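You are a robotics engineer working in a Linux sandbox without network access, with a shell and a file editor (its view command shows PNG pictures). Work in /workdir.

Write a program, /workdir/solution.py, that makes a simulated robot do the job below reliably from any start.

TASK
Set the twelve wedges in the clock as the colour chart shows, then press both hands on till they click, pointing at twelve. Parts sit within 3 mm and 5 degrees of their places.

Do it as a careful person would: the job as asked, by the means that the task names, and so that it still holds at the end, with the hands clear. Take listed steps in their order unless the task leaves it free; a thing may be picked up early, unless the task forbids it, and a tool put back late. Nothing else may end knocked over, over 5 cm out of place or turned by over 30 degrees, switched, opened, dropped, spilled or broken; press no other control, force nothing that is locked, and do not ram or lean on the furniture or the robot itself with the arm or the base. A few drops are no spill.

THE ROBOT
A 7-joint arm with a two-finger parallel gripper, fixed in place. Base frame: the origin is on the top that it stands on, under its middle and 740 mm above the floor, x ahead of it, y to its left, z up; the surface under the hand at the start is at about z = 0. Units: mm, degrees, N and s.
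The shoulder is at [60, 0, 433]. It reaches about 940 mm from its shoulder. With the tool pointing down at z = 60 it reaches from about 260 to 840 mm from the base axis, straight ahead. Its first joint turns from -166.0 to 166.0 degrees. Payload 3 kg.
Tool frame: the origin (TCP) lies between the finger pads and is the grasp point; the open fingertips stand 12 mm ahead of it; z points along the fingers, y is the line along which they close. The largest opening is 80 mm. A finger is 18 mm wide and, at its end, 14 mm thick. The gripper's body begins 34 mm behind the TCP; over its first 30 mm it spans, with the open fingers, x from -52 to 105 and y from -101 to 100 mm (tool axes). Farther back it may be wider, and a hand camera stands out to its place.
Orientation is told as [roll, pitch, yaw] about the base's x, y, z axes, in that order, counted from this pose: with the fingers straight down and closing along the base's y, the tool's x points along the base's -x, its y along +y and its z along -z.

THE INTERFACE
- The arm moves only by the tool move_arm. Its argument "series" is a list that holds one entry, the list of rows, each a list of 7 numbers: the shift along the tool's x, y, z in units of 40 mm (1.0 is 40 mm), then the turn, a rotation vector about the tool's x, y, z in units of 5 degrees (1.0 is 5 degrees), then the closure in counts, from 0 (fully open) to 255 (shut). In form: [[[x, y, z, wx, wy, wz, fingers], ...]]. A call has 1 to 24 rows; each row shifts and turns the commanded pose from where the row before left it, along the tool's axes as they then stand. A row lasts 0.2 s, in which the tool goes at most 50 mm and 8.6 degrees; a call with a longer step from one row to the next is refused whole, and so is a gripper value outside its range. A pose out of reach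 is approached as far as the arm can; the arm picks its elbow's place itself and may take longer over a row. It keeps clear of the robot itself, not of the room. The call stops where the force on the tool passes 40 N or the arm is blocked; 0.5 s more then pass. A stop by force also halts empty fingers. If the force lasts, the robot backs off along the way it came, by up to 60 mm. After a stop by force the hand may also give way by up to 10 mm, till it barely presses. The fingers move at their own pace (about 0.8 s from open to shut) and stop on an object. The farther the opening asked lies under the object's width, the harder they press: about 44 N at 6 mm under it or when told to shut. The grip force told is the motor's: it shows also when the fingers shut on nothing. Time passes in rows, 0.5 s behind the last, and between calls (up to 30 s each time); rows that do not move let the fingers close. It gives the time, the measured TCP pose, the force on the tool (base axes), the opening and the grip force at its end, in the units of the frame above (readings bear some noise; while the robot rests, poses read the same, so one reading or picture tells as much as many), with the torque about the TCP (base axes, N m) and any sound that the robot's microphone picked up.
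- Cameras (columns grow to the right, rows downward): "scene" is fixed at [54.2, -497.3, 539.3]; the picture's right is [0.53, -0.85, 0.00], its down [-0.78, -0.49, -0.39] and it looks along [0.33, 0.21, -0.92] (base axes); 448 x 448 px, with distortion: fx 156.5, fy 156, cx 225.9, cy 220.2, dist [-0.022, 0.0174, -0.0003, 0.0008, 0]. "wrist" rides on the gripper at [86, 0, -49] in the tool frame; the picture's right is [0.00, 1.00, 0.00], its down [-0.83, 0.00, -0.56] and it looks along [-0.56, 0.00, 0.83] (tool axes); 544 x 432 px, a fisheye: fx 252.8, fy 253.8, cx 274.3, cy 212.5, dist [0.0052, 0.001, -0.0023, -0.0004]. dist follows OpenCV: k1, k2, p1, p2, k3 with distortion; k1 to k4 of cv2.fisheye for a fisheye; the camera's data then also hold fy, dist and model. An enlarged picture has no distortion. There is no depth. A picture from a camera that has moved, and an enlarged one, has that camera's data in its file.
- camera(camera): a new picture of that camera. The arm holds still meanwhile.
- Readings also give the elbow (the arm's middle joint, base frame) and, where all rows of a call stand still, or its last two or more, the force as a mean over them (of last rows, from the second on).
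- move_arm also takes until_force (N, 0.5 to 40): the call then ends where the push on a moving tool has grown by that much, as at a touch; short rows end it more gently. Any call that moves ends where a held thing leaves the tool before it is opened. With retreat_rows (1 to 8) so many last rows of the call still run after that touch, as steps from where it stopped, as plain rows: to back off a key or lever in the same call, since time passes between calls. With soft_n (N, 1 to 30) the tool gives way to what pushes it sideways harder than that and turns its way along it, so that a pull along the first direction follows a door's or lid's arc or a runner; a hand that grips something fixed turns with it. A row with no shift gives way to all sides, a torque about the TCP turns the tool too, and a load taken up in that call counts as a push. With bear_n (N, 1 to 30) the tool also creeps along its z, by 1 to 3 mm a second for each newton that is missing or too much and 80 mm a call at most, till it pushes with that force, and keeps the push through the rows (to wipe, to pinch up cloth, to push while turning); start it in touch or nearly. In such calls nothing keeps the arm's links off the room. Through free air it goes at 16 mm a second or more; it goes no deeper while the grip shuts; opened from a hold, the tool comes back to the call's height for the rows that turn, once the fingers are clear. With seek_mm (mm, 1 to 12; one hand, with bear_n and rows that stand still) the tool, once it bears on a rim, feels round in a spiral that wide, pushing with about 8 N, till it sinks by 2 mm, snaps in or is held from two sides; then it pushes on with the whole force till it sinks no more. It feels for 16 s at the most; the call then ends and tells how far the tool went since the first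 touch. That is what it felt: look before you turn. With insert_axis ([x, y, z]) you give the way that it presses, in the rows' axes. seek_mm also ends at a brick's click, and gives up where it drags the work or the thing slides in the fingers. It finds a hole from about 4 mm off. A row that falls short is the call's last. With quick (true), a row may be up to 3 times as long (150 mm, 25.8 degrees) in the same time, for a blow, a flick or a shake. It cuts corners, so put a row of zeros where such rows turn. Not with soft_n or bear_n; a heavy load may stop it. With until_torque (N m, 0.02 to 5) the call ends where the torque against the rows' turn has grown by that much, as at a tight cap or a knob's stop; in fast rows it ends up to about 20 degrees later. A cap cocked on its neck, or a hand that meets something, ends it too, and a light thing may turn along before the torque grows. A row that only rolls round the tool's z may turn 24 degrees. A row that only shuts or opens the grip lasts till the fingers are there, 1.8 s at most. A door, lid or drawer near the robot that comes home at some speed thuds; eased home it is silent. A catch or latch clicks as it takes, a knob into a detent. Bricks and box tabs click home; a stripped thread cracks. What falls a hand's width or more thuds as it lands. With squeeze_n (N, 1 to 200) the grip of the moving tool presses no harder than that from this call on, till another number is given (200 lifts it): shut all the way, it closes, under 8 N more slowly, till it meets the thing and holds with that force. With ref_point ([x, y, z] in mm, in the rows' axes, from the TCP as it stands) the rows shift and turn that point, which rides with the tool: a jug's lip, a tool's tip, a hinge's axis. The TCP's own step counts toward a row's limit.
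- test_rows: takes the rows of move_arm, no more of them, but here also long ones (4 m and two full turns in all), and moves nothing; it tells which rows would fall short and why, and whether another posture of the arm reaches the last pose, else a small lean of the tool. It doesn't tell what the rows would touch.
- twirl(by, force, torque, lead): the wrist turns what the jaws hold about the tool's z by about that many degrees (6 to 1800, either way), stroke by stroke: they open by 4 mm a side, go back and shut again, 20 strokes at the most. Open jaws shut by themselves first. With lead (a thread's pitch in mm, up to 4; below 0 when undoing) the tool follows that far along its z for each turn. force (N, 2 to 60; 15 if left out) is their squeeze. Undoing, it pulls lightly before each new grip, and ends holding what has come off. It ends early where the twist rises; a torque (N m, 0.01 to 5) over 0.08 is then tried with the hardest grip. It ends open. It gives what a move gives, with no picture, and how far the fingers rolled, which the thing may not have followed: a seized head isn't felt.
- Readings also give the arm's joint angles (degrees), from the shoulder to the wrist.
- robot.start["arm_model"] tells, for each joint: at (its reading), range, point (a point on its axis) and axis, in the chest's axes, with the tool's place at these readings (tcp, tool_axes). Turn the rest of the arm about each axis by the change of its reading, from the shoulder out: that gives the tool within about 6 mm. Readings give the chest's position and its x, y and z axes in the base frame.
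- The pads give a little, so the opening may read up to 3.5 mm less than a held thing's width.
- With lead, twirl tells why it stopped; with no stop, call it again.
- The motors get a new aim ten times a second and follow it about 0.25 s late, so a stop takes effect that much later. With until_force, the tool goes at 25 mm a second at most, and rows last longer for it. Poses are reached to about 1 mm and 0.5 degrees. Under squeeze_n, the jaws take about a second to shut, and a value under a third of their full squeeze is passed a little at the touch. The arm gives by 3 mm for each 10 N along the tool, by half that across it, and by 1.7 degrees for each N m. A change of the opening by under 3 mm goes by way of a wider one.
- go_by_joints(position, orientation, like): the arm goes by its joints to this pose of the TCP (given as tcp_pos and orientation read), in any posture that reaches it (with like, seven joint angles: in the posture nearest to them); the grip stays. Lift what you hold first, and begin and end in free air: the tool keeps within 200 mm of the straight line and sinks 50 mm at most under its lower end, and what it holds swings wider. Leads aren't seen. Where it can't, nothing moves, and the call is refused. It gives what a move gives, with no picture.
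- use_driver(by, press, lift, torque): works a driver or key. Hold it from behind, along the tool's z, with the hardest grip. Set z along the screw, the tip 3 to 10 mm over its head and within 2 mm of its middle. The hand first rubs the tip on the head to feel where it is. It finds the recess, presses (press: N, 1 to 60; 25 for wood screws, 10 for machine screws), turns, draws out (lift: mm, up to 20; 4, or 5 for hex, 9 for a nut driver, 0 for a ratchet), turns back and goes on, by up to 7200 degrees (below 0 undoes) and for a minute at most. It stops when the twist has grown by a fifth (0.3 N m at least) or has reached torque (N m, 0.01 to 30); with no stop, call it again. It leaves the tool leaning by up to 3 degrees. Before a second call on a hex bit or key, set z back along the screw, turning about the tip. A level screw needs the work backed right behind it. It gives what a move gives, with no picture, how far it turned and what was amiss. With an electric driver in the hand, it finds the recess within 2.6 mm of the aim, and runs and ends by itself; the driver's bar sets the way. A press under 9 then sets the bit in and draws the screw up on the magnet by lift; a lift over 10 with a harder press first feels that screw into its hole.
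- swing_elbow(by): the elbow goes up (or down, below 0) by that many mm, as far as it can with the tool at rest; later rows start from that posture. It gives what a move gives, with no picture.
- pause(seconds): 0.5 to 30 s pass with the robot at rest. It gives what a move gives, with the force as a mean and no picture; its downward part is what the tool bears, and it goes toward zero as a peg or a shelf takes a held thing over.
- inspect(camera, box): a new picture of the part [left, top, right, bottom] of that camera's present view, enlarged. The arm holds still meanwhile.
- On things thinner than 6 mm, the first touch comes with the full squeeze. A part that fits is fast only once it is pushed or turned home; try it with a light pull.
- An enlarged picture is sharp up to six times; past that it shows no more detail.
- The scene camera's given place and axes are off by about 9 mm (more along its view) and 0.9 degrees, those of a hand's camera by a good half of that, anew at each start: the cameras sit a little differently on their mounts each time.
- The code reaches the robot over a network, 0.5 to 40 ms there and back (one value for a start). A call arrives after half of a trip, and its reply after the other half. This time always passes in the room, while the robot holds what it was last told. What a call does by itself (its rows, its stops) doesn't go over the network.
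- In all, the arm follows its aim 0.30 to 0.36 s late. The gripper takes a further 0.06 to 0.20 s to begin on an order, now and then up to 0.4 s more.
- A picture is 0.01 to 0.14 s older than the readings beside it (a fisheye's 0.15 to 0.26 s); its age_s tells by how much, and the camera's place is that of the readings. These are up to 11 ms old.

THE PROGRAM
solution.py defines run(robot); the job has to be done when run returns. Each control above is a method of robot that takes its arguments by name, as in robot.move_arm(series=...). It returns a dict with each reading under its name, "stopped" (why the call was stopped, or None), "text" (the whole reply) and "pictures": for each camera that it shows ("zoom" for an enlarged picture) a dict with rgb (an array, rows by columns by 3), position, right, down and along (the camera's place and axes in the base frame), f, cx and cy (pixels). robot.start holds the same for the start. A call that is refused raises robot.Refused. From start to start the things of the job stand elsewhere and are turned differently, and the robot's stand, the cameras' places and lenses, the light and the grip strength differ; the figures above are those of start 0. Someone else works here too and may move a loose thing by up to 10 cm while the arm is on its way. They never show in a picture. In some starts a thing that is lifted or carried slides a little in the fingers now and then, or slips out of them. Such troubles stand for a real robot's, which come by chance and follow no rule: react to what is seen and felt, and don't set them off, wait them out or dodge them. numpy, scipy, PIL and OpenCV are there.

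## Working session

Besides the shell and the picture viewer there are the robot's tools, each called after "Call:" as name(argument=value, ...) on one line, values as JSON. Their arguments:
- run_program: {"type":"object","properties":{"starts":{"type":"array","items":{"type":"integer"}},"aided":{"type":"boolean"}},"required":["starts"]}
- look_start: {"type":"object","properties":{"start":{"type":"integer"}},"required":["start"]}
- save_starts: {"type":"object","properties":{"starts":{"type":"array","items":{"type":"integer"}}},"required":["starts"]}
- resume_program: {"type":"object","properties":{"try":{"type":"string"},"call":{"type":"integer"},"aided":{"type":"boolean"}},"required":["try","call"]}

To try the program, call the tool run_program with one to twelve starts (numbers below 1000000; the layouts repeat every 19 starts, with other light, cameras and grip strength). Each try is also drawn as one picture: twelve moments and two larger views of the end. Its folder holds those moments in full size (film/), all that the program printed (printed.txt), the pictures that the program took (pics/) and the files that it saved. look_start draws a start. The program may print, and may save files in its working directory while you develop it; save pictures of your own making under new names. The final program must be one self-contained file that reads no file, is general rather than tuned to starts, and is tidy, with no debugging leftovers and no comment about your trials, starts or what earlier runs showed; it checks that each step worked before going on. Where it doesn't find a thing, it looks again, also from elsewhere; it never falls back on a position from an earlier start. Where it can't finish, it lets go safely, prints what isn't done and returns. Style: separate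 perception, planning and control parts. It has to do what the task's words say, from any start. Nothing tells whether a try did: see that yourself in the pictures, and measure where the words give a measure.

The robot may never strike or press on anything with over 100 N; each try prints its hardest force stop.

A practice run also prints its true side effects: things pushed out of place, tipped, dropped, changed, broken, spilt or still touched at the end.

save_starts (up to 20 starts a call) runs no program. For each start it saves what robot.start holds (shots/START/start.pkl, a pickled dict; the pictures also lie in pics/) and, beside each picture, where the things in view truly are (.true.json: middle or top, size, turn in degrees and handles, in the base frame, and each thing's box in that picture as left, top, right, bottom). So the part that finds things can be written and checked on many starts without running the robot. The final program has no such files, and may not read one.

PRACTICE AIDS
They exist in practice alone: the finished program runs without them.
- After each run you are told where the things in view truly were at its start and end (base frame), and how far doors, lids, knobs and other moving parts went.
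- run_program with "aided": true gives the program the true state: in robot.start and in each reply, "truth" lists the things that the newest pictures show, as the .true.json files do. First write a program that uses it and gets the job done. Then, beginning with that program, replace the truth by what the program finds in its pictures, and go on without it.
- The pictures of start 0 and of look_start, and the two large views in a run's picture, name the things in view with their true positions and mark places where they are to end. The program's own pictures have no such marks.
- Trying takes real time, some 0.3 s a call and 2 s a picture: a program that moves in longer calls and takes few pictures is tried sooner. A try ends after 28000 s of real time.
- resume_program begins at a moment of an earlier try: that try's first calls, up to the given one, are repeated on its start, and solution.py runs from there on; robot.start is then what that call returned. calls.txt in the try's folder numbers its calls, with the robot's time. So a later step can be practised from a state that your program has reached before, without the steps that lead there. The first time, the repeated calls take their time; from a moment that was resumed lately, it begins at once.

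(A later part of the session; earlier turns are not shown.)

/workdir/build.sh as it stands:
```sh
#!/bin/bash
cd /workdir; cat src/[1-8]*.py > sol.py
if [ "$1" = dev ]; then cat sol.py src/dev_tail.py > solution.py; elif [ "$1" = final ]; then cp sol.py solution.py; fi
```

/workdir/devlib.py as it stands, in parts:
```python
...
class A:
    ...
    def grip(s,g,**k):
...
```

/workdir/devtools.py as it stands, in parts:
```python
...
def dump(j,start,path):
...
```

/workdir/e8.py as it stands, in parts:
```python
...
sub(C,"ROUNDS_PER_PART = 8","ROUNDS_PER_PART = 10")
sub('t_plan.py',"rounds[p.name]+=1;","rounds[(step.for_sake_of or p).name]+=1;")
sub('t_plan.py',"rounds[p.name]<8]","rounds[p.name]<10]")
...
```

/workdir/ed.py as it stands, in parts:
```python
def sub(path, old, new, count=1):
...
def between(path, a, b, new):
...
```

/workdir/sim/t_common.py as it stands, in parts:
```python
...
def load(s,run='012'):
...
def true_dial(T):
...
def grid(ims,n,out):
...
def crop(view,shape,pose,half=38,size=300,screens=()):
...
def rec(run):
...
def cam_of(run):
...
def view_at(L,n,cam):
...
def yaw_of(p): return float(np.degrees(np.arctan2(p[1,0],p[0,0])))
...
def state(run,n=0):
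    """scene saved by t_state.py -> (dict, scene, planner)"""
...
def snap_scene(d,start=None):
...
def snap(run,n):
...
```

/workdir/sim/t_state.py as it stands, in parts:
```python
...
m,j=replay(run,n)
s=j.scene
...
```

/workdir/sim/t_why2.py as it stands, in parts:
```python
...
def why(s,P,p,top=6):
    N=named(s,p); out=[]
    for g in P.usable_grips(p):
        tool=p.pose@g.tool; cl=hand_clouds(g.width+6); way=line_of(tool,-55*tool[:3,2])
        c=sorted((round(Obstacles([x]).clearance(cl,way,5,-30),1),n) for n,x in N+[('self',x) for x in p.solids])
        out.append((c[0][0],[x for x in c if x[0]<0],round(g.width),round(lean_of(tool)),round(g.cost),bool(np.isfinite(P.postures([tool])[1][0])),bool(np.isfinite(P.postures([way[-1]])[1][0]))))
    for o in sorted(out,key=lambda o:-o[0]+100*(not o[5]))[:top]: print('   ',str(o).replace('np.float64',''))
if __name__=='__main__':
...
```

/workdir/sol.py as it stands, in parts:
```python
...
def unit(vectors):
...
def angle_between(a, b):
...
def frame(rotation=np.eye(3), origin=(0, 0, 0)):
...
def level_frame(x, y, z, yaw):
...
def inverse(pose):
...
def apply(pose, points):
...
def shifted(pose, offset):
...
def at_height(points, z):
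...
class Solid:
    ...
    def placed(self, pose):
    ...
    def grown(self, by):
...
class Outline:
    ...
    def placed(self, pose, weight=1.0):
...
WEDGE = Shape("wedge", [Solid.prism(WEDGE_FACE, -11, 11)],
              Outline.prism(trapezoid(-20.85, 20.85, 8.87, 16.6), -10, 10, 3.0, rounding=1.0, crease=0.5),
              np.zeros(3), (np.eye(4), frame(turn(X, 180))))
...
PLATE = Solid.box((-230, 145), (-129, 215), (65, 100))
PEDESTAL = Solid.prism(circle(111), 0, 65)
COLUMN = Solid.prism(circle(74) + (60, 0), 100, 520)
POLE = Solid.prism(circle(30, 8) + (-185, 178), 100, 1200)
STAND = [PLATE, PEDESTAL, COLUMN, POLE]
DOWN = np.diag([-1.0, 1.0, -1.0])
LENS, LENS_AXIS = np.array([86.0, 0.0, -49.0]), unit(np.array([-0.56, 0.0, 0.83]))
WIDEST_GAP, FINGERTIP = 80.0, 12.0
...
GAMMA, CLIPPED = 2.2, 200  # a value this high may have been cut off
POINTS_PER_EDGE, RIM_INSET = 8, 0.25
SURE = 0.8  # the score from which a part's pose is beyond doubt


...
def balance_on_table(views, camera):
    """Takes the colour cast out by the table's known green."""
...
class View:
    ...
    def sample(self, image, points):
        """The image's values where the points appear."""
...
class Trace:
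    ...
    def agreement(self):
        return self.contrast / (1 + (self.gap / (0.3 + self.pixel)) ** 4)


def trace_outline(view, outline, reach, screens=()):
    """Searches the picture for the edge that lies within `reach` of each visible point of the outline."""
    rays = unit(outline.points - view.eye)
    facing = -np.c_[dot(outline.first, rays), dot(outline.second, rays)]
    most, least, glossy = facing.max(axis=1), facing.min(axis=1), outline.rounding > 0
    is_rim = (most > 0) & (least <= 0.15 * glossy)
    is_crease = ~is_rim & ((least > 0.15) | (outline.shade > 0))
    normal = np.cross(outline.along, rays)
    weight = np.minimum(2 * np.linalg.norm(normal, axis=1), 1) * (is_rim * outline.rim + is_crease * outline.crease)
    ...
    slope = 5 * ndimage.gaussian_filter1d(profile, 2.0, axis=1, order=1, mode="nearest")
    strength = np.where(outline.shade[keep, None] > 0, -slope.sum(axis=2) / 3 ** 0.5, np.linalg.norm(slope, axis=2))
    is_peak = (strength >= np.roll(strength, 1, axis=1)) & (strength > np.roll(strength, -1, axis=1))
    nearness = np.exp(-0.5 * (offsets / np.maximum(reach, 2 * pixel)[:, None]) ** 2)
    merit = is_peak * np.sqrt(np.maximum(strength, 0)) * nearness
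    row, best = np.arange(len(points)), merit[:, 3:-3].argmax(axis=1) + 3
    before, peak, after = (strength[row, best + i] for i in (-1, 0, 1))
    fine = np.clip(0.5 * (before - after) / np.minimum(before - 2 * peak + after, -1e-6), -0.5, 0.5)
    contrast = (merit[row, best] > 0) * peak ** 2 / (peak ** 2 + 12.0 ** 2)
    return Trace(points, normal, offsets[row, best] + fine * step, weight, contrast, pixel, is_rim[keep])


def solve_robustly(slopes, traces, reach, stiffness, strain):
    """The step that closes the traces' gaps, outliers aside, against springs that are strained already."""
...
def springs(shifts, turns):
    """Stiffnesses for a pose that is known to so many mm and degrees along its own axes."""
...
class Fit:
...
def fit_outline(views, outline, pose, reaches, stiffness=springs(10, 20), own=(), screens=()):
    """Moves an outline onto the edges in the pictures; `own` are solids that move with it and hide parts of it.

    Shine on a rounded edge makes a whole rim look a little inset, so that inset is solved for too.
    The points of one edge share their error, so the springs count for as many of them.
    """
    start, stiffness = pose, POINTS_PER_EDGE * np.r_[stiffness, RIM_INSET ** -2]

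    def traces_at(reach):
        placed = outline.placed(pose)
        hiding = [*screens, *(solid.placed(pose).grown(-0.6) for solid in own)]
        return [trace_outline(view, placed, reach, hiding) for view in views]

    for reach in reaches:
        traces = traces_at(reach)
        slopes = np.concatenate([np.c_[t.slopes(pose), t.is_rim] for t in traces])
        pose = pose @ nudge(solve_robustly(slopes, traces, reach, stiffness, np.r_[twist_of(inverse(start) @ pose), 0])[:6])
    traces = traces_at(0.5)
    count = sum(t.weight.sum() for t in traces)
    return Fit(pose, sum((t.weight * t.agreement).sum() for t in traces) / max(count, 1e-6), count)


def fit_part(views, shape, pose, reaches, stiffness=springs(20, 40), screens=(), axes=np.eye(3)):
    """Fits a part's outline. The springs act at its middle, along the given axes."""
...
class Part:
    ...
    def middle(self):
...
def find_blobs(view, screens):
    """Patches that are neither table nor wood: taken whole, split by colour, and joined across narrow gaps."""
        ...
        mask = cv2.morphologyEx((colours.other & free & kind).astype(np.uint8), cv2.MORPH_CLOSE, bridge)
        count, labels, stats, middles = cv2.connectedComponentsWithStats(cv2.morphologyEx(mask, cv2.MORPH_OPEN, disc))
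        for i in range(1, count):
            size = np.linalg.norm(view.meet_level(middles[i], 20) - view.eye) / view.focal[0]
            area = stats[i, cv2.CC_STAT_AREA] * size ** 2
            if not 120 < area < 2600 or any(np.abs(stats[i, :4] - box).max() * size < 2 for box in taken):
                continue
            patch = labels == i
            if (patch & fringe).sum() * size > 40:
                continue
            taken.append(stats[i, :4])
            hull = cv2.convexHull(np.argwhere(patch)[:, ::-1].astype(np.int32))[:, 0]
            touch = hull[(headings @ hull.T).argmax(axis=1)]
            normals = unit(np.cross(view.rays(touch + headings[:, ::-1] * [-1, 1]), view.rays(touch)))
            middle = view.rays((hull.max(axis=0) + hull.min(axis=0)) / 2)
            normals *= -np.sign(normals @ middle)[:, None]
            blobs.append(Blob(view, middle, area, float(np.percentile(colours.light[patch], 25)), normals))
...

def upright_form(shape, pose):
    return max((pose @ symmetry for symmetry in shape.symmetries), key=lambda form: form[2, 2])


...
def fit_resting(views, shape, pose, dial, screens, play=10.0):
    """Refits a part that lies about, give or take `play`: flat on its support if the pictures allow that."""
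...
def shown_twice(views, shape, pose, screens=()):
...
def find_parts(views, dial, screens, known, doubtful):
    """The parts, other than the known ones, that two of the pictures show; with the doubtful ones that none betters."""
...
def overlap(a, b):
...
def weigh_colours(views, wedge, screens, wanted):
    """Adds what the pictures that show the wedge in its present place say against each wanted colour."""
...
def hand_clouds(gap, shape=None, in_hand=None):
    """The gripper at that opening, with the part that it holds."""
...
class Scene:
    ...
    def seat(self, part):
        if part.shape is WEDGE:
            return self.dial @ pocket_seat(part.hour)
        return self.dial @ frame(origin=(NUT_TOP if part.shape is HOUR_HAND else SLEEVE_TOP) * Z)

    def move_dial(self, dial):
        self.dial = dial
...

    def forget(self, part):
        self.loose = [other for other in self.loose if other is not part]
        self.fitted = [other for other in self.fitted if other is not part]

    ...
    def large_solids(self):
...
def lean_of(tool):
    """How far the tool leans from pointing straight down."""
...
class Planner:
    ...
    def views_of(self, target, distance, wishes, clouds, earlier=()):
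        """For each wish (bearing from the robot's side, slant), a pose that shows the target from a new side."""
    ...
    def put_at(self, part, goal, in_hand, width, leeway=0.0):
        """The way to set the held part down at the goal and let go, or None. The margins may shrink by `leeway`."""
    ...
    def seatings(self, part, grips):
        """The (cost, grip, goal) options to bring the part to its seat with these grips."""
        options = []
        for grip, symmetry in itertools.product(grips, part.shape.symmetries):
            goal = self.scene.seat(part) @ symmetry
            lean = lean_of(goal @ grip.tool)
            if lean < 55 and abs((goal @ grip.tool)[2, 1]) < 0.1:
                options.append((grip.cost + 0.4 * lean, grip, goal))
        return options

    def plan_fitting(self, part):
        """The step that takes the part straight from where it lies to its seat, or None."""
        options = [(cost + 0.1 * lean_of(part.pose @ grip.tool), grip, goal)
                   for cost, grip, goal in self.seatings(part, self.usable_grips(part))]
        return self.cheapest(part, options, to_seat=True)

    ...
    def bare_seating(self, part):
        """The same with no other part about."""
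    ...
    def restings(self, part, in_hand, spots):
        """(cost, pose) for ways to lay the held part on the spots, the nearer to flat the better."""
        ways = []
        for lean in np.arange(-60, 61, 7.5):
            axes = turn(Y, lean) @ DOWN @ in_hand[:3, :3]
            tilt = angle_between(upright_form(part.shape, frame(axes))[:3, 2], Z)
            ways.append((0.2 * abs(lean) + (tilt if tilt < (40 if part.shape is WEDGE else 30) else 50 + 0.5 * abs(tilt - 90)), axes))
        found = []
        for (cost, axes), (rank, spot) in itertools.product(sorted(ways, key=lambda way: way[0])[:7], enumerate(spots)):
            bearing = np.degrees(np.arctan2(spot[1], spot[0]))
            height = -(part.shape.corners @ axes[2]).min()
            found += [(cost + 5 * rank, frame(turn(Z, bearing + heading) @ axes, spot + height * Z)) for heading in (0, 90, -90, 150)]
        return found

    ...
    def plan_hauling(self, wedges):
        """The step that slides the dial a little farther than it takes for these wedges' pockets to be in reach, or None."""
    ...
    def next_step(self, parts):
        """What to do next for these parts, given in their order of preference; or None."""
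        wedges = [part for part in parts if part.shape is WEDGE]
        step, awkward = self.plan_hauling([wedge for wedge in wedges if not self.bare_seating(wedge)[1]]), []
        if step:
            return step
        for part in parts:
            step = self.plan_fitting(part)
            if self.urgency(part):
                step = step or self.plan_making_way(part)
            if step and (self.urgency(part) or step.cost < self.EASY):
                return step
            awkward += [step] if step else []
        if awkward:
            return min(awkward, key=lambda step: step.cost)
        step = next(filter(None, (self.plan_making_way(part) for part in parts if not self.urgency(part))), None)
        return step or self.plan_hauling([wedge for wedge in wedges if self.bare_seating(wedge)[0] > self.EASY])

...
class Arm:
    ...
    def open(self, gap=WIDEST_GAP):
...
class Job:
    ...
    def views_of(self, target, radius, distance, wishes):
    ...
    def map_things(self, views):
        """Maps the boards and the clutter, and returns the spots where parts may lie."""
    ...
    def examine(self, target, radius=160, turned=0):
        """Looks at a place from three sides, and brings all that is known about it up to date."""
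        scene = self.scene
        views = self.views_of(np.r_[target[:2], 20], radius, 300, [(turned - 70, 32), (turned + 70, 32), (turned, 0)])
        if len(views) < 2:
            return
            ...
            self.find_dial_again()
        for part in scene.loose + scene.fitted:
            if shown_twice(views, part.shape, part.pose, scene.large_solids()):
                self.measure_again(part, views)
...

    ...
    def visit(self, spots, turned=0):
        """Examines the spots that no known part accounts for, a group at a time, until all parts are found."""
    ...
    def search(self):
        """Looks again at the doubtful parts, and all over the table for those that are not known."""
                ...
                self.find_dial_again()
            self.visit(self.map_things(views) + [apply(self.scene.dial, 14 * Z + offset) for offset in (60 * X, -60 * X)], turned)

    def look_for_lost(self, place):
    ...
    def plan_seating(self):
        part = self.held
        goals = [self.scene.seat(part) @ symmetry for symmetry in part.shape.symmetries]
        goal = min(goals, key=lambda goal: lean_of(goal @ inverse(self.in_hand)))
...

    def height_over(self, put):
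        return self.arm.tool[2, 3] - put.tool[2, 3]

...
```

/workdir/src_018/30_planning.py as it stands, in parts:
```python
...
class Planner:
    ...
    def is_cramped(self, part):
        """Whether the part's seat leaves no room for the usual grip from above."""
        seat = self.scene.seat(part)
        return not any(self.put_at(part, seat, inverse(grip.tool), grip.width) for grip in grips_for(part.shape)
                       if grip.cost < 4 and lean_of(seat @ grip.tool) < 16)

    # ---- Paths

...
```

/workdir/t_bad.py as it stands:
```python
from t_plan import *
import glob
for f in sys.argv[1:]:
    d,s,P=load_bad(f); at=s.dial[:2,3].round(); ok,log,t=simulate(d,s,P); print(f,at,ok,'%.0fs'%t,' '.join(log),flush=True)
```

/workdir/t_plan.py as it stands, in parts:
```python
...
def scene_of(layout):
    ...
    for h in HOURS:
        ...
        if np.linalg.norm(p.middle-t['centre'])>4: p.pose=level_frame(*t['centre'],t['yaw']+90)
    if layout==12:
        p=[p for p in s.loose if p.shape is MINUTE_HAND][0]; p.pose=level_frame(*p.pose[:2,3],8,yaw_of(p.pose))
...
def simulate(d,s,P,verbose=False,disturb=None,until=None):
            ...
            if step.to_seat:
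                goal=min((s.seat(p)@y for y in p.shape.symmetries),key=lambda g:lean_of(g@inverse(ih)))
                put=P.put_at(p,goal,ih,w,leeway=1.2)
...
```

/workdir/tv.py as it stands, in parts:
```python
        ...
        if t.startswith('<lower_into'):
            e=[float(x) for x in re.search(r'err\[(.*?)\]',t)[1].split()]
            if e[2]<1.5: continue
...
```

View /workdir/v/a.png

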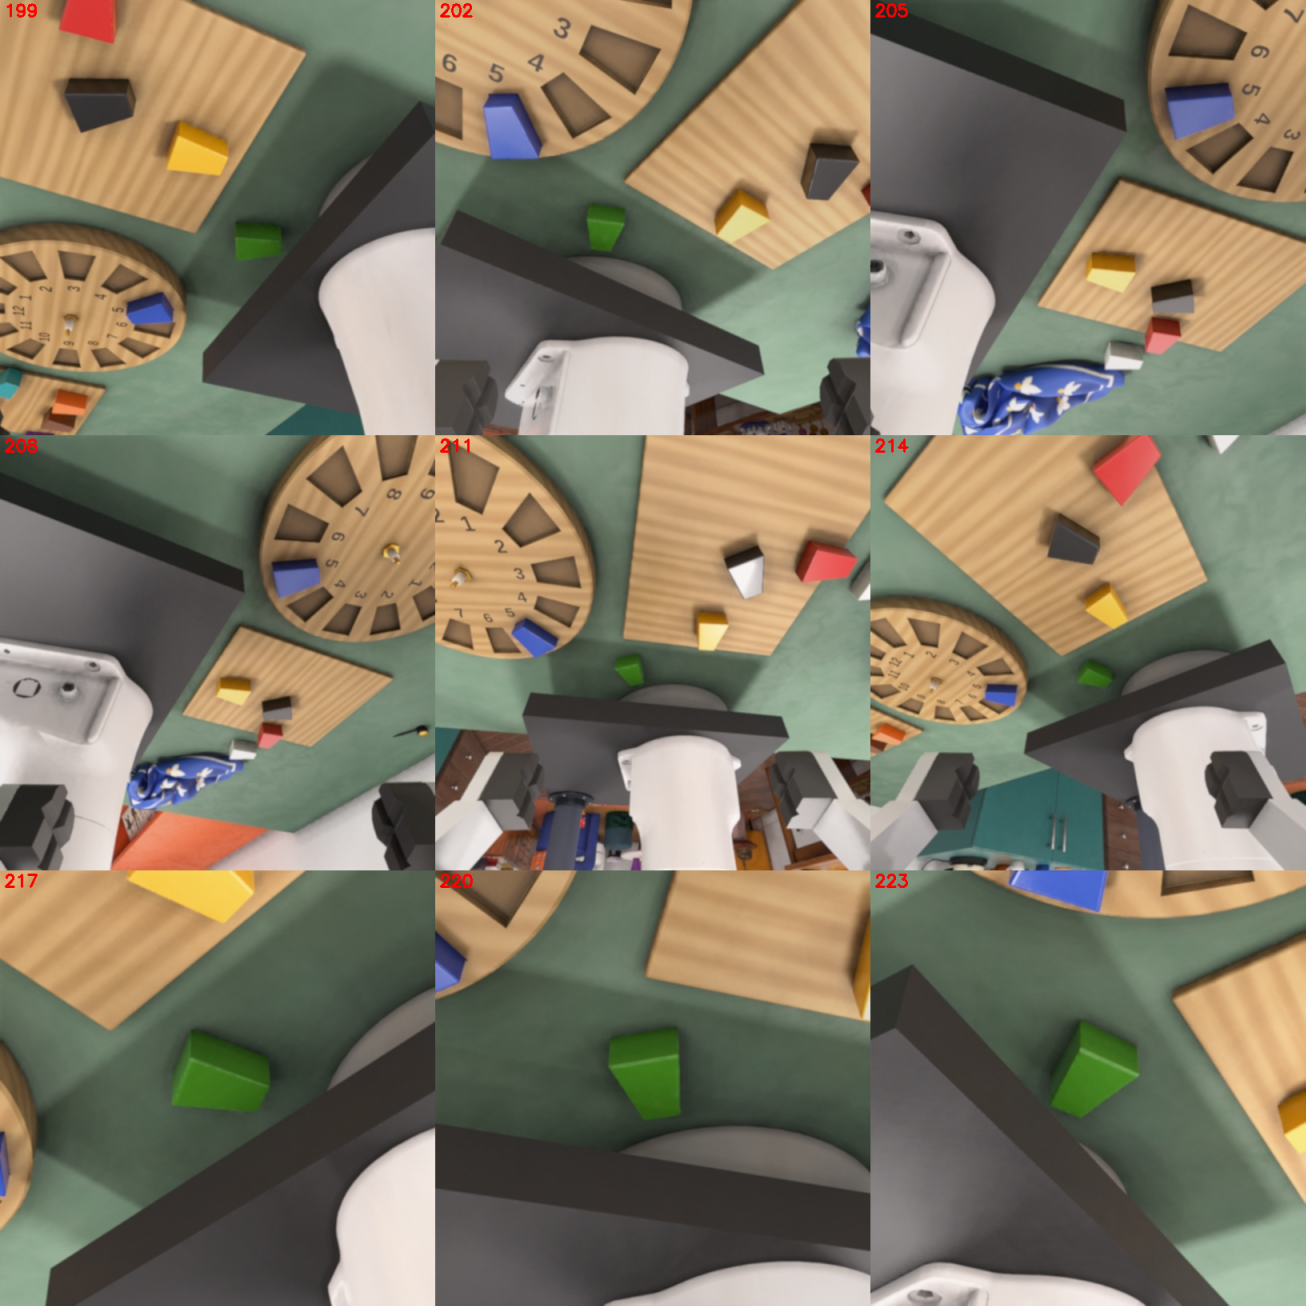

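```bash
cd /workdir && cat v/rp.log v/rp2.log; cat > t_z.py <<'E'
from t_common import *
run='036_start99'; L=rec(run); cam=cam_of(run)
S=pickle.load(open(f'v/hover_{run}.pkl','rb')); d=[s for s in S if s['n']<=214][-1]; cam.balance=d['cam'][2]; sc=snap_scene(d)
pose=level_frame(144,88,11,-62+90)
ims=[]
for ns in ((199,202),(211,214),(217,220,223)):
    V=[view_at(L,n,cam) for n in ns]
    f=fit_resting(V,WEDGE,pose,sc.dial,[]); print(ns,round(f.score,2),round(f.count),f.pose[:3,3],yaw_of(f.pose))
    for v in V:
        t=trace_outline(v,WEDGE.outline.placed(f.pose),.5)
        pk=12*np.sqrt(t.contrast/(1-t.contrast+1e-9))
        print('   peak pct',np.percentile(pk,[10,25,50,75]),'agree geom',(t.weight/(1+(t.gap/(0.3+t.pixel))**4)).sum()/t.weight.sum(),'contrast',(t.weight*t.contrast).sum()/t.weight.sum(),'blobs',[round(b.area) for b in find_blobs(v,[]) if np.linalg.norm(np.cross(b.ray,pose[:3,3]-v.eye))<15], 'lum',v.sample(v.rgb,t.points).mean())
        t=trace_outline(v,WEDGE.outline.placed(shifted(f.pose,np.array([30,45,0]))),.5); pk=12*np.sqrt(t.contrast/(1-t.contrast+1e-9)); print('      bare',np.percentile(pk,[10,25,50,75,90]) if len(pk) else '')
        ims.append(crop(v,WEDGE,f.pose))
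grid(ims,4,'v/a.png')
E
sleep 200; cat v/rp.log; python t_z.py
```

```text
036_start99 53
(199, 202) 0.81 110 [143.43  86.37   9.16] 27.931362726145395
   peak pct [17.21 20.89 24.32 27.75] agree geom 0.9562055139128569 contrast 0.7918084975201289 blobs [1445, 177] lum 53.67627
      bare [1.12 1.53 2.45 4.09 7.26]
   peak pct [22.88 24.9  30.22 37.09] agree geom 0.9956144595120039 contrast 0.8570136186864998 blobs [] lum 58.990448
      bare [0.92 1.5  2.59 3.85 9.28]
(211, 214) 0.69 106 [145.74  86.15  11.  ] 29.303447577349388
   peak pct [18.41 24.8  26.49 29.12] agree geom 0.8601698890758357 contrast 0.8276601364580657 blobs [1386] lum 55.778503
      bare [ 1.08  2.06  3.7   7.03 19.68]
   peak pct [16.81 19.01 22.01 25.52] agree geom 0.8822572262255037 contrast 0.7607543439866459 blobs [1536] lum 55.651943
      bare [ 1.17  2.13  3.77  6.9  13.12]
(217, 220, 223) 0.64 154 [144.98  87.04  11.  ] 27.783759718442177
   peak pct [15.25 16.04 20.24 24.55] agree geom 0.43694000710244796 contrast 0.749492759846983 blobs [1502] lum 62.479397
      bare [1.01 1.22 1.86 3.28 5.36]
   peak pct [19.93 23.07 28.87 40.27] agree geom 0.9863893299251413 contrast 0.8447698490625185 blobs [1338] lum 60.571037
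      bare [0.88 1.08 1.7  2.31 5.87]
   peak pct [ 9.07 21.16 28.39 33.67] agree geom 0.9070460491178939 contrast 0.7971537508152703 blobs [1371] lum 62.199608
      bare [0.88 1.17 2.01 3.68 5.52]
```

```bash
cd /workdir && cat t_det.py; cat t_survey.py | head -40; cat > t_z2.py <<'E'
from t_common import *
run='036_start99'; L=rec(run); cam=cam_of(run)
T=[t for t in L[223][2]['truth'] if t['name']=='green wedge'][0]; print(T)
pose=level_frame(*T['centre'],T['yaw']+90)
for n in (199,202,211,214,217,220,223):
    v=view_at(L,n,cam); ax=v.pose[:3,:3]
    f=fit_part([v],WEDGE,pose,(3,2,1.2,.7),springs((5,5,.01),(.01,.01,.01)),axes=ax)
    k=n
    while 'joint angles' not in L[k][2]: k-=1
    print(n,round(f.score,2),(f.pose-pose)[:3,3]@ax,'dist',np.linalg.norm(v.eye-pose[:3,3]).round(),L[k][2]['joint angles'],L[n-2][0],L[n][2]['pictures']['zoom'].get('age_s'))
E
python t_z2.py
```

```text
"""hand (or wedge) detection over all recorded examine triples: python t_det.py hand|wedge RUN.."""
from t_common import *
import sys,re,os
what=sys.argv[1]; fb=sol.find_blobs; tot=miss=0
for run in sys.argv[2:]:
    L=rec(run); cam=cam_of(run); d,s,P=state(run)
    ov=[view_at(L,n,cam) for n in range(1,40) if L[n][0]=='camera']; balance_on_table(ov,cam)
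    T=[l for l in open(f'runs/{run}/trace.txt')]; out=[]
    for i,l in enumerate(T):
        if '>examine' not in l: continue
        a=int(l.split()[0]); e=[int(m.split()[0]) for m in T[i:] if '<find_parts' in m]
        if not e: continue
        V=[view_at(L,n,cam) for n in range(a+1,e[0]+1) if L[n][0]=='inspect']
        if len(V)!=3: continue
        tr={}; [tr.update(v.truth) for v in V]
        dial=true_dial(tr) if 'clock dial' in tr else s.dial
        for nm,t in tr.items():
            if what not in nm or 'board' in nm or np.linalg.norm(np.array(t['centre'])[:2]-dial[:2,3])<125: continue
            c=np.array(t['centre'],float); box=c+np.array(list(itertools.product((-30,30),(-30,30),(0,))))
            if sum(v.shows(box,screens=s.large_solids()).all() for v in V)<2: continue
            sol.find_blobs=lambda v,sc:[b for b in fb(v,sc) if np.linalg.norm(np.cross(c-v.eye,b.ray))<32]
            F=[p for p in find_parts(V,dial,s.large_solids(),[],[]) if p.shape.name in nm and np.linalg.norm(p.middle-c)<(25 if what=='hand' else 5)]
            tot+=1
            if not F or abs((yaw_of(F[0].pose)-90-t['yaw']+180)%360-180)>4 and t['tilt']<60: miss+=1; out.append(f'MISS{a}{nm[:4]}'+('?' if F else ''))
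            elif F[0].score<SURE: out.append(f'low{a}{nm[:4]}')
    print(run,*out,flush=True)
print(miss,'of',tot)
from t_common import *
import sys,glob
COL={1:'orange',2:'red',3:'pink',4:'purple',5:'blue',6:'teal',7:'green',8:'brown',9:'black',10:'grey',11:'white',12:'yellow'}
def truth_of(run):
    T={}
    for name,k,r in rec(run):
        if isinstance(r,dict):
            for t in r.get('truth',[]): T[t['name']]=t
    return T
if __name__=='__main__':
  for run in sys.argv[1:]:
    d,s,P=state(run); T=truth_of(run)
    errs=[];bad=[]
    for p in s.loose+s.fitted:
        cands=[(np.linalg.norm(np.array(t['centre'])-p.middle),n) for n,t in T.items() if 'centre' in t and ('wedge' in n if p.shape is WEDGE else 'hand' in n)]
        e,n=min(cands)
        if p.shape is WEDGE:
            errs.append(e)
            if COL[p.hour] not in n: bad.append((p.hour,n))
        elif p.shape.name.split()[0] not in n: bad.append((p.name,n))
    W=[p for p in s.loose if p.shape is WEDGE]; hours=list(d['chart_colours'])
    C=np.array([[colour_gap(w.colours,d['chart_colours'][h]) for h in hours] for w in W])
    idx=[hours.index(w.hour) for w in W]
    m=min((C[i,idx[j]]+C[j,idx[i]]-C[i,idx[i]]-C[j,idx[j]],W[i].hour,W[j].hour) for i in range(len(W)) for j in range(i))
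    ch=[t for n,t in T.items() if 'chart' in n][0]; td=true_dial(T)
    tr=open(f'runs/{run}/trace.txt').read().split('\n')
    print(run,len(s.loose),'maxerr %.1f'%max(errs),'bad',bad,'swap margin %.3f %d/%d'%m,'minscore %.2f'%min(p.score for p in s.loose),'chart',(s.chart[:2,3]-ch['centre'][:2]).round(1),'dial',(s.dial-td)[:2,3].round(1),round((yaw_of(s.dial)-yaw_of(td)+180)%360-180,1),'exam',sum('>examine' in l for l in tr),'ref',sum('REFUSED' in l or 'FAILED' in l for l in tr),tr[-2][:17])
{'name': 'green wedge', 'centre': [144.0, 88.0, 11.0], 'size': [36.0, 44.0, 22.0], 'yaw': -62.0, 'tilt': 0, 'foot_top_z': [0.0, 22.0]}
199 0.77 [ 1.02 -2.25 -0.  ] dist 518.0 [-34.2, -30.9, -3.0, 164.3, 4.9, 57.4, -154.6] go_by_joints 0.207
202 0.84 [ 1.2 -0.3 -0. ] dist 399.0 [33.7, -12.5, 0.0, 161.8, -1.9, 42.5, -184.7] go_by_joints 0.194
211 0.72 [ 1.28 -0.97 -0.  ] dist 415.0 [18.3, -12.3, -1.9, 161.6, 1.4, 42.7, -174.8] go_by_joints 0.18
214 0.69 [ 0.98 -1.6   0.  ] dist 421.0 [-10.4, -20.3, 1.1, 169.5, 8.2, 41.9, -161.4] go_by_joints 0.204
217 0.73 [ 1.1  -1.86 -0.  ] dist 486.0 [-20.2, -33.7, -1.5, 166.2, 4.6, 58.7, -159.4] go_by_joints 0.181
220 0.83 [ 1.27 -0.43 -0.  ] dist 380.0 [27.4, -18.8, -1.0, 168.0, 2.9, 42.7, -170.9] go_by_joints 0.191
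223 0.77 [ 1.4  -0.02  0.  ] dist 378.0 [54.6, -17.2, -0.1, 166.5, -1.9, 42.8, -184.3] go_by_joints 0.2
```

```bash
cd /workdir && cat > t_fp.py <<'E'
"""true/false candidates with several scorings: python t_fp.py out RUN.."""
from t_common import *
import sys,re,os,inspect
src=inspect.getsource(sol.match_part).replace('< 0.65','< 0.42'); exec(src,sol.__dict__)
src=inspect.getsource(sol.trace_outline).replace('def trace_outline','def trace2').replace('12.0 ** 2','(12.0 * np.clip(profile.mean(axis=(1, 2)) / 115, 0.5, 1)) ** 2'); exec(src,sol.__dict__)
def scores(V,p,screens):
    out=[]
    own=[s.placed(p.pose).grown(-.6) for s in p.shape.solids] if len(p.shape.solids)>1 else []
    for fn in (sol.trace_outline,sol.trace2):
        T=[fn(v,p.shape.outline.placed(p.pose),.5,[*screens,*own]) for v in V]; c=sum(t.weight.sum() for t in T)
        out.append(sum((t.weight*t.agreement).sum() for t in T)/c)
        T2=[]
        for t in T:
            if len(t.gap):
                s=solve_robustly(t.normal,[t],1.5,np.full(3,8.),0); s*=min(1,1.2/(np.linalg.norm(s)+1e-9)); T2.append(replace(t,gap=t.gap-t.normal@s))
        out.append(sum((t.weight*t.agreement).sum() for t in T2)/c)
    return out
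R=[]
for run in sys.argv[2:]:
    L=rec(run); cam=cam_of(run); d,s,P=state(run)
    ov=[view_at(L,n,cam) for n in range(1,40) if L[n][0]=='camera']; balance_on_table(ov,cam)
    T=[l for l in open(f'runs/{run}/trace.txt')]; k=0; seen=[]
    for i,l in enumerate(T):
        if '>examine' not in l: continue
        at=np.array(re.search(r'\[(.*?)\]',l)[1].split(),float)[:2]
        if any(np.linalg.norm(at-o)<20 for o in seen): continue
        seen.append(at)
        a=int(l.split()[0]); e=[int(m.split()[0]) for m in T[i:] if '<find_parts' in m]
        if not e: continue
        V=[view_at(L,n,cam) for n in range(a+1,e[0]+1) if L[n][0]=='inspect']
        if len(V)!=3: continue
        tr={}; [tr.update(v.truth) for v in V]
        dial=true_dial(tr) if 'clock dial' in tr else s.dial
        for p in find_parts(V,dial,s.large_solids(),[],[]):
            c=[(np.linalg.norm(p.middle-t['centre']),nm,t) for nm,t in tr.items() if p.shape.name in nm and 'board' not in nm]
            e_,nm,t=min(c,key=lambda x:x[0]) if c else (999,'',None)
            near=min([np.linalg.norm(p.middle-t['centre']) for n_,t in tr.items() if ('wedge' in n_ or 'hand' in n_) and 'board' not in n_],default=999)
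            good=e_<(4 if p.shape is WEDGE else 25) and (t['tilt']>60 or abs((yaw_of(p.pose)-90-t['yaw']+180)%360-180)<6)
            R.append((run,a,p.shape.name,'T' if good else 'wrong' if near<35 else 'F',p.middle.round(),p.score,scores(V,p,s.large_solids()),shown_twice(V,p.shape,p.pose)))
    pickle.dump(R,open(sys.argv[1],'wb')); print(run,len(R),flush=True)
E
(nohup python t_fp.py v/fp1.pkl 036_start99 036_start100 036_start101 036_start102 036_start103 036_start104 035_start78 035_start88 > v/fp1.log 2>&1 &); (nohup python t_fp.py v/fp2.pkl 036_start105 036_start106 036_start107 036_start108 036_start109 036_start110 035_start90 035_start93 > v/fp2.log 2>&1 &); sleep 570; cat v/fp1.log v/fp2.log
```

```text
036_start99 26
036_start100 63
036_start101 94
036_start102 129
036_start103 169
036_start104 201
035_start78 242
035_start88 282
036_start105 41
036_start106 76
036_start107 124
036_start108 157
036_start109 201
036_start110 244
035_start90 296
035_start93 326
```

```bash
cd /workdir && cat > t_fp2.py <<'E'
from t_common import *
R=pickle.load(open('v/fp1.pkl','rb'))+pickle.load(open('v/fp2.pkl','rb'))
for shape in('wedge','hand'):
  for kind in('T','wrong','F'):
    A=np.array([r[6] for r in R if shape in r[2] and r[3]==kind]); 
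    if not len(A): continue
    print(shape,kind,len(A))
    for j,nm in enumerate(('old','old+shift','knee','knee+shift')): print('   ',nm.ljust(11),np.percentile(A[:,j],[0,1,3,10,50] if kind=='T' else [50,75,90,97,100]))
print([ (r[0][4:],r[1],r[2],r[3],r[4],np.round(r[5],2),np.round(r[6],2)) for r in R if r[3]=='F' and r[6][3]>.6])
E
python t_fp2.py | sed 's/np.float64//g; s/array//g' | cut -c1-3000
```

```text
wedge T 484
    old         [0.6  0.71 0.74 0.79 0.87]
    old+shift   [0.71 0.74 0.77 0.81 0.88]
    knee        [0.61 0.73 0.76 0.81 0.88]
    knee+shift  [0.72 0.76 0.79 0.83 0.9 ]
wedge wrong 10
    old         [0.51 0.65 0.67 0.67 0.67]
    old+shift   [0.53 0.66 0.68 0.68 0.68]
    knee        [0.51 0.65 0.67 0.68 0.69]
    knee+shift  [0.53 0.66 0.69 0.7  0.7 ]
wedge F 3
    old         [0.53 0.57 0.59 0.6  0.61]
    old+shift   [0.53 0.57 0.6  0.61 0.61]
    knee        [0.55 0.58 0.6  0.61 0.61]
    knee+shift  [0.55 0.58 0.6  0.61 0.62]
hand T 56
    old         [0.7  0.7  0.71 0.76 0.87]
    old+shift   [0.7  0.7  0.73 0.79 0.89]
    knee        [0.71 0.72 0.74 0.81 0.87]
    knee+shift  [0.71 0.73 0.75 0.85 0.89]
hand wrong 24
    old         [0.48 0.59 0.71 0.82 0.84]
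    old+shift   [0.49 0.59 0.71 0.83 0.85]
    knee        [0.53 0.61 0.73 0.86 0.88]
    knee+shift  [0.54 0.61 0.73 0.87 0.88]
hand F 31
    old         [0.48 0.52 0.6  0.67 0.77]
    old+shift   [0.48 0.53 0.6  0.67 0.77]
    knee        [0.5  0.55 0.62 0.69 0.77]
    knee+shift  [0.51 0.55 0.62 0.69 0.77]
[('start102', 282, 'hour hand', 'F', ([435., -11.,  24.]), (0.49), ([0.63, 0.63, 0.64, 0.64])), ('start107', 38, 'hour hand', 'F', ([355., 211.,  22.]), (0.58), ([0.66, 0.66, 0.68, 0.68])), ('start109', 164, 'wedge', 'F', ([208., 187.,  26.]), (0.58), ([0.61, 0.61, 0.61, 0.62])), ('start90', 47, 'minute hand', 'F', ([196., 149.,  17.]), (0.57), ([0.6 , 0.6 , 0.62, 0.62])), ('start90', 361, 'hour hand', 'F', ([431., 164.,  16.]), (0.7), ([0.77, 0.77, 0.77, 0.77])), ('start90', 361, 'minute hand', 'F', ([331., 108.,  39.]), (0.56), ([0.59, 0.6 , 0.62, 0.62]))]
```

```bash
cd /workdir && cp -r src src_036 && cat > e20.py <<'E'
from ed import *
sub(P,"POINTS_PER_EDGE, RIM_INSET = 8, 0.25\n","POINTS_PER_EDGE, RIM_INSET = 8, 0.25\nCAMERA_PLAY = 1.2  # by how much the camera's told place errs from one posture of the arm to the next\n")
sub(P,"""        return self.contrast / (1 + (self.gap / (0.3 + self.pixel)) ** 4)
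""","""        return self.contrast / (1 + (self.gap / (0.3 + self.pixel)) ** 4)

    def recentred(self):
        \"\"\"The trace without the shift of the whole picture that the camera's play accounts for.\"\"\"
        shift = solve_robustly(self.normal, [self], 1.5, np.full(3, POINTS_PER_EDGE), 0)
        return replace(self, gap=self.gap - self.normal @ unit(shift) * min(np.linalg.norm(shift), CAMERA_PLAY))
""")
sub(P,"""    traces = traces_at(0.5)
""","""    traces = [trace.recentred() if len(views) > 1 else trace for trace in traces_at(0.5)]
""")
sub(P,"if (patch & fringe).sum() * size > 40:","if (patch & fringe).sum() * size > max(40, 0.07 * area):")
sub(P,"""def upright_form(shape, pose):
    return max((pose @ symmetry for symmetry in shape.symmetries), key=lambda form: form[2, 2])
""","""def upright_form(shape, pose, facing=None):
    \"\"\"Of the poses that look alike, the one with the top up. On its side, the top faces the given way, or stays as it is.\"\"\"
    up = 2 * Z + (pose[:3, 2] if facing is None else unit(facing))
    return max((pose @ symmetry for symmetry in shape.symmetries), key=lambda form: form[:3, 2] @ up)
""")
sub(N,"""    def forget(self, part):""","""    def guess_top(self, part, earlier):
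        \"\"\"A wedge's flat faces look alike. Its top faces as it did before, or else away from the board it toppled off.\"\"\"
        ways = [other.pose[:3, 2] for other in earlier if overlap(part, other)]
        ways += sorted((part.middle - board.corners.mean(axis=0) for board in self.boards), key=np.linalg.norm)
        part.pose = upright_form(part.shape, part.pose, *ways[:1])

    def forget(self, part):""")
between(N,"        options = []\n        for grip, symmetry in itertools.product(grips, part.shape.symmetries):","    def plan_fitting(","""        seat = self.scene.seat(part)
        return [(grip.cost + 0.4 * lean_of(seat @ grip.tool), grip, seat) for grip in grips
                if lean_of(seat @ grip.tool) < 55 and abs((seat @ grip.tool)[2, 1]) < 0.1]

""")
sub(N,"tilt = angle_between(upright_form(part.shape, frame(axes))[:3, 2], Z)","tilt = angle_between(axes[:, 2], Z)")
sub(N,"the nearer to flat the better.","the nearer to flat and top up the better.")
between(C,"        part = self.held\n        goals = [","    def height_over(","""        return self.planner.put_at(self.held, self.scene.seat(self.held), self.in_hand, self.arm.gap + 0.7, leeway=1.2)

""")
sub(C,"""        for part in scene.loose + scene.fitted:
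            if shown_twice(""","""        earlier = scene.loose + scene.fitted
        for part in earlier:
            if shown_twice(""")
sub(C,"""            if part.shape is WEDGE:
                earlier = self.overviews if part.colour_costs is None else []
                weigh_colours(views + earlier, part,""","""            if part.shape is WEDGE:
                if part not in earlier:
                    scene.guess_top(part, earlier)
                pictures = views + (self.overviews if part.colour_costs is None else [])
                weigh_colours(pictures, part,""")
sub(C,"""            self.visit(self.map_things(views) + [apply(self.scene.dial, 14 * Z + offset) for offset in (60 * X, -60 * X)], turned)
""","""            on_dial = [apply(self.scene.dial, 14 * Z + offset) for offset in (60 * X, -60 * X)]
            self.visit(self.map_things(views) + on_dial + list(UNDER_PLATE), turned)
""")
sub(G,"""STAND = [PLATE, PEDESTAL, COLUMN, POLE]
""","""STAND = [PLATE, PEDESTAL, COLUMN, POLE]
UNDER_PLATE = at_height([(150, 70), (150, -70), (140, 210), (30, -145), (30, 220)], 14)  # places that no view from above shows
""")
E
cat ed.py; python e20.py && ./build.sh && grep -n -A12 'def seatings' sol.py && grep -n -A5 'def plan_seating' sol.py && python - <<'E'
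from ed import *
sub('t_plan.py',"goal=min((s.seat(p)@y for y in p.shape.symmetries),key=lambda g:lean_of(g@inverse(ih)))","goal=s.seat(p)")
sub('t_plan.py',"    if layout==12:","    for p in s.loose: s.guess_top(p,[])\n    if layout==12:")
E
cat > t_z.py <<'E'
from t_plan import *
run='036_start99'; L=rec(run); cam=cam_of(run)
d,sc,P=snap(run,214); cam.balance=d['cam'][2]
known=[p for p in sc.loose+sc.fitted if p.hour!=7]
for ns in ((199,202,205),(208,211,214),(217,220,223)):
    V=[view_at(L,n,cam) for n in ns]
    F=find_parts(V,sc.dial,sc.large_solids(),known,[]); print(ns,[(p.name,p.middle.round(1),round(p.score,2),round(yaw_of(p.pose))) for p in F])
w=[p for p in sc.loose if p.hour==7][0]; w.pose=F[0].pose
for t in UNDER_PLATE: print(t,len(P.views_of(np.r_[t[:2],20],300,[(-70,32),(70,32),(0,0)],hand_clouds(80))))
print(simulate(d,sc,P))
E
python t_z.py & python t_plan.py 14; wait
```

```text
def sub(path, old, new, count=1):
    s=open(path).read(); assert old in s, (path, old[:60]); open(path,'w').write(s.replace(old,new,count))
def between(path, a, b, new):
    s=open(path).read(); i=s.index(a); j=s.index(b,i) if b else len(s); open(path,'w').write(s[:i]+new+s[j:])
G,P,N,C='src/10_geometry.py','src/20_perception.py','src/30_planning.py','src/40_control.py'
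1587:    def seatings(self, part, grips):
1588-        """The (cost, grip, goal) options to bring the part to its seat with these grips."""
1589-        seat = self.scene.seat(part)
1590-        return [(grip.cost + 0.4 * lean_of(seat @ grip.tool), grip, seat) for grip in grips
1591-                if lean_of(seat @ grip.tool) < 55 and abs((seat @ grip.tool)[2, 1]) < 0.1]
1592-
1593-    def plan_fitting(self, part):
1594-        """The step that takes the part straight from where it lies to its seat, or None."""
1595-        options = [(cost + 0.1 * lean_of(part.pose @ grip.tool), grip, goal)
1596-                   for cost, grip, goal in self.seatings(part, self.usable_grips(part))]
1597-        return self.cheapest(part, options, to_seat=True)
1598-
1599-    def plainest_seating(self, part):
2428:    def plan_seating(self):
2429-        return self.planner.put_at(self.held, self.scene.seat(self.held), self.in_hand, self.arm.gap + 0.7, leeway=1.2)
2430-
2431-    def height_over(self, put):
2432-        return self.arm.tool[2, 3] - put.tool[2, 3]
2433-
(199, 202, 205) [('wedge 0', array([143.9,  86.6,  11. ]), np.float64(0.7), 28)]
(208, 211, 214) [('wedge 0', array([145.7,  86.2,  11. ]), np.float64(0.7), 29)]
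(217, 220, 223) [('wedge 0', array([145.,  87.,  11.]), np.float64(0.74), 28)]
[150.  70.  14.] 3
[150. -70.  14.] 3
[140. 210.  14.] 3
[  30. -145.   14.] 3
[ 30. 220.  14.] 3
(True, ['shift7[93 w36 l51 t3 up1.0]', '1', '2', '3', '4', '6', '7', '8', '9', '10', '11', 'NOSLIDE', '12s[69 15>15]', 'h[31 2>23]', 'm'], 21.353607327)
14 True 43s 5s[61 30>30] shift6[10 w44 l8 t0 up1.0] 6s[72 0>0] shift7[103 w44 l53 t11 up0.0] shift12[37 w44 l40 t0 up1.0] 1 2 3 8 9 10 4 12 11[39 30>30] shift7[60 w44 l11 t30 up1.0] 7 h m
```

```bash
cd /workdir && python - <<'E'
from ed import *
sub(N,"return step or self.plan_hauling([wedge for wedge in wedges if self.bare_seating(wedge)[0] > self.EASY])","return step or self.plan_hauling(wedges)")
E
./build.sh; (timeout 550 python t_bad.py v/bad_dial_5_0_1.pkl > v/bad.log 2>&1 &); (timeout 550 python t_bad.py v/bad_part_12_3_3.pkl v/bad_part_1_1_1.pkl v/bad_part_5_2_1.pkl > v/bad2.log 2>&1 &);  awk 'length>125{print FILENAME":"FNR":"length": "$0}' src/[1-4]*.py; awk 'length>120' src/[1-4]*.py | wc -l
```

```text
src/10_geometry.py:274:127: UNDER_PLATE = at_height([(150, 70), (150, -70), (140, 210), (30, -145), (30, 220)], 14)  # places that no view from above shows
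src/10_geometry.py:279:126:               for x, y, z in ((18, 60, -34), (13, 101, -34), (31, 60, -75), (22, 102, -75), (31, 60, -100), (22, 102, -100))])
src/20_perception.py:701:127:     levels = view.sample(view.colours.ground_light, wedge.middle + at_height(np.r_[circle(38), circle(50)], -WEDGE_HEIGHT / 2))
src/20_perception.py:716:128:     light, glare = (grid.reshape(-1, 1) for grid in np.meshgrid(np.exp(np.linspace(-3.5, 1, 46)), np.linspace(0, 1.9, 39) ** 2))
src/30_planning.py:212:126:         solids = [POLE.grown(60), Solid([], np.array([[0, 0, 1, -1.5]]))] + [solid.grown(10) for solid in self.chart_solids()]
src/30_planning.py:403:131:         return all(Obstacles(STAND).clearance(hand_clouds(WIDEST_GAP), [tool], 25) >= 25 or self.can_reach(tool) for tool in tools)
src/30_planning.py:559:127:         grid = at_height(np.stack(np.meshgrid(np.arange(-100, 700, 20), np.arange(-700, 700, 20)), axis=-1), 10).reshape(-1, 3)
src/30_planning.py:562:130:         room = np.minimum(Obstacles(things).distances(grid).min(axis=0), -Solid.prism(scene.table, -999, 999).distance(grid) - 80)
src/30_planning.py:581:134:             ways.append((0.2 * abs(lean) + (tilt if tilt < (40 if part.shape is WEDGE else 30) else 50 + 0.5 * abs(tilt - 90)), axes))
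src/30_planning.py:586:134:             found += [(cost + 5 * rank, frame(turn(Z, bearing + heading) @ axes, spot + height * Z)) for heading in (0, 90, -90, 150)]
src/30_planning.py:624:129:         """Level shifts by which the part can slide: first some after which it can be taken, then some that give it more room."""
src/30_planning.py:627:129:         low = Obstacles([PEDESTAL] + scene.boards + scene.large_solids() + scene.dial_solids() + scene.part_solids(without=part))
src/30_planning.py:633:137:             return (min(tall.distances(middle).min(), -table.distance(middle)[0], 120) + 1.5 * min(low.distances(body + shift).min(), 15)
src/30_planning.py:667:129:                     + 0.4 * np.linalg.norm(offset + 5 * unit(shift)) + 10 * max(5 - inside, 0) + 5 * max(6 - abs(numbers[2]), 0))
src/30_planning.py:675:130:             found.append(minimize(cost, start, method="Nelder-Mead", options={"initial_simplex": start + simplex, "maxfev": 150}))
src/30_planning.py:689:131:                 if (others.clearance(clouds, ways, 1) >= 0 and Obstacles(part.solids).clearance(clouds, line_of(tool, back), 3) > 2
src/30_planning.py:691:126:                         and self.follows(shifted(tool, back), pressed, shifted(pressed, shift)) and self.is_allowed(pressed)):
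src/30_planning.py:702:127:         planner = Planner(self.kinematics, replace(scene, dial=post.pose, loose=loose + [post], fitted=fitted), self.can_reach)
src/30_planning.py:761:127:         others = self.scene.loose + [other for other in self.scene.fitted if part.shape is WEDGE or other.shape is MINUTE_HAND]
src/40_control.py:14:129: SWEEP = np.array([(0, 0), (0.6, 0), (1.2, 0)] + [(way * x, y) for way, y in ((-1, 0), (1, 0.6), (-1, -0.6), (1, -1.2), (-1, 1.2))
src/40_control.py:100:129:             self.verdicts[key] = "no clear posture" not in self.robot.test_rows(series=[[self.row_from(self.aim, tool)]])["text"]
src/40_control.py:107:131:             reply = self.robot.go_by_joints(position=tool[:3, 3].tolist(), orientation=orientation.tolist(), like=posture.tolist())
src/40_control.py:230:128:         self.arm.glide(shifted(self.arm.tool, 25 * Z), frame(self.arm.tool[:3, :3], (x * inward, y * inward, max(z + 25, 340))))
src/40_control.py:325:130:             fit = max(fit, fit_dial(views, scene.dial, scene.fitted, screens, (8, 6, 4, 2.5, 1.5, 1, 0.6)), key=lambda f: f.score)
src/40_control.py:513:128:         """Comes down in stages, each setting right what the readings show: till it touches, or a hand is close to its click."""
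src/40_control.py:613:128:             parts = [part for part in self.scene.loose if part.shape is shape and self.rounds[part.name] < self.ROUNDS_PER_PART]
src/40_control.py:674:132:             print(f"Done: all parts sit within {distance:.1f} mm and {degrees:.1f} degrees of their places, both hands pressed on.")
57
```

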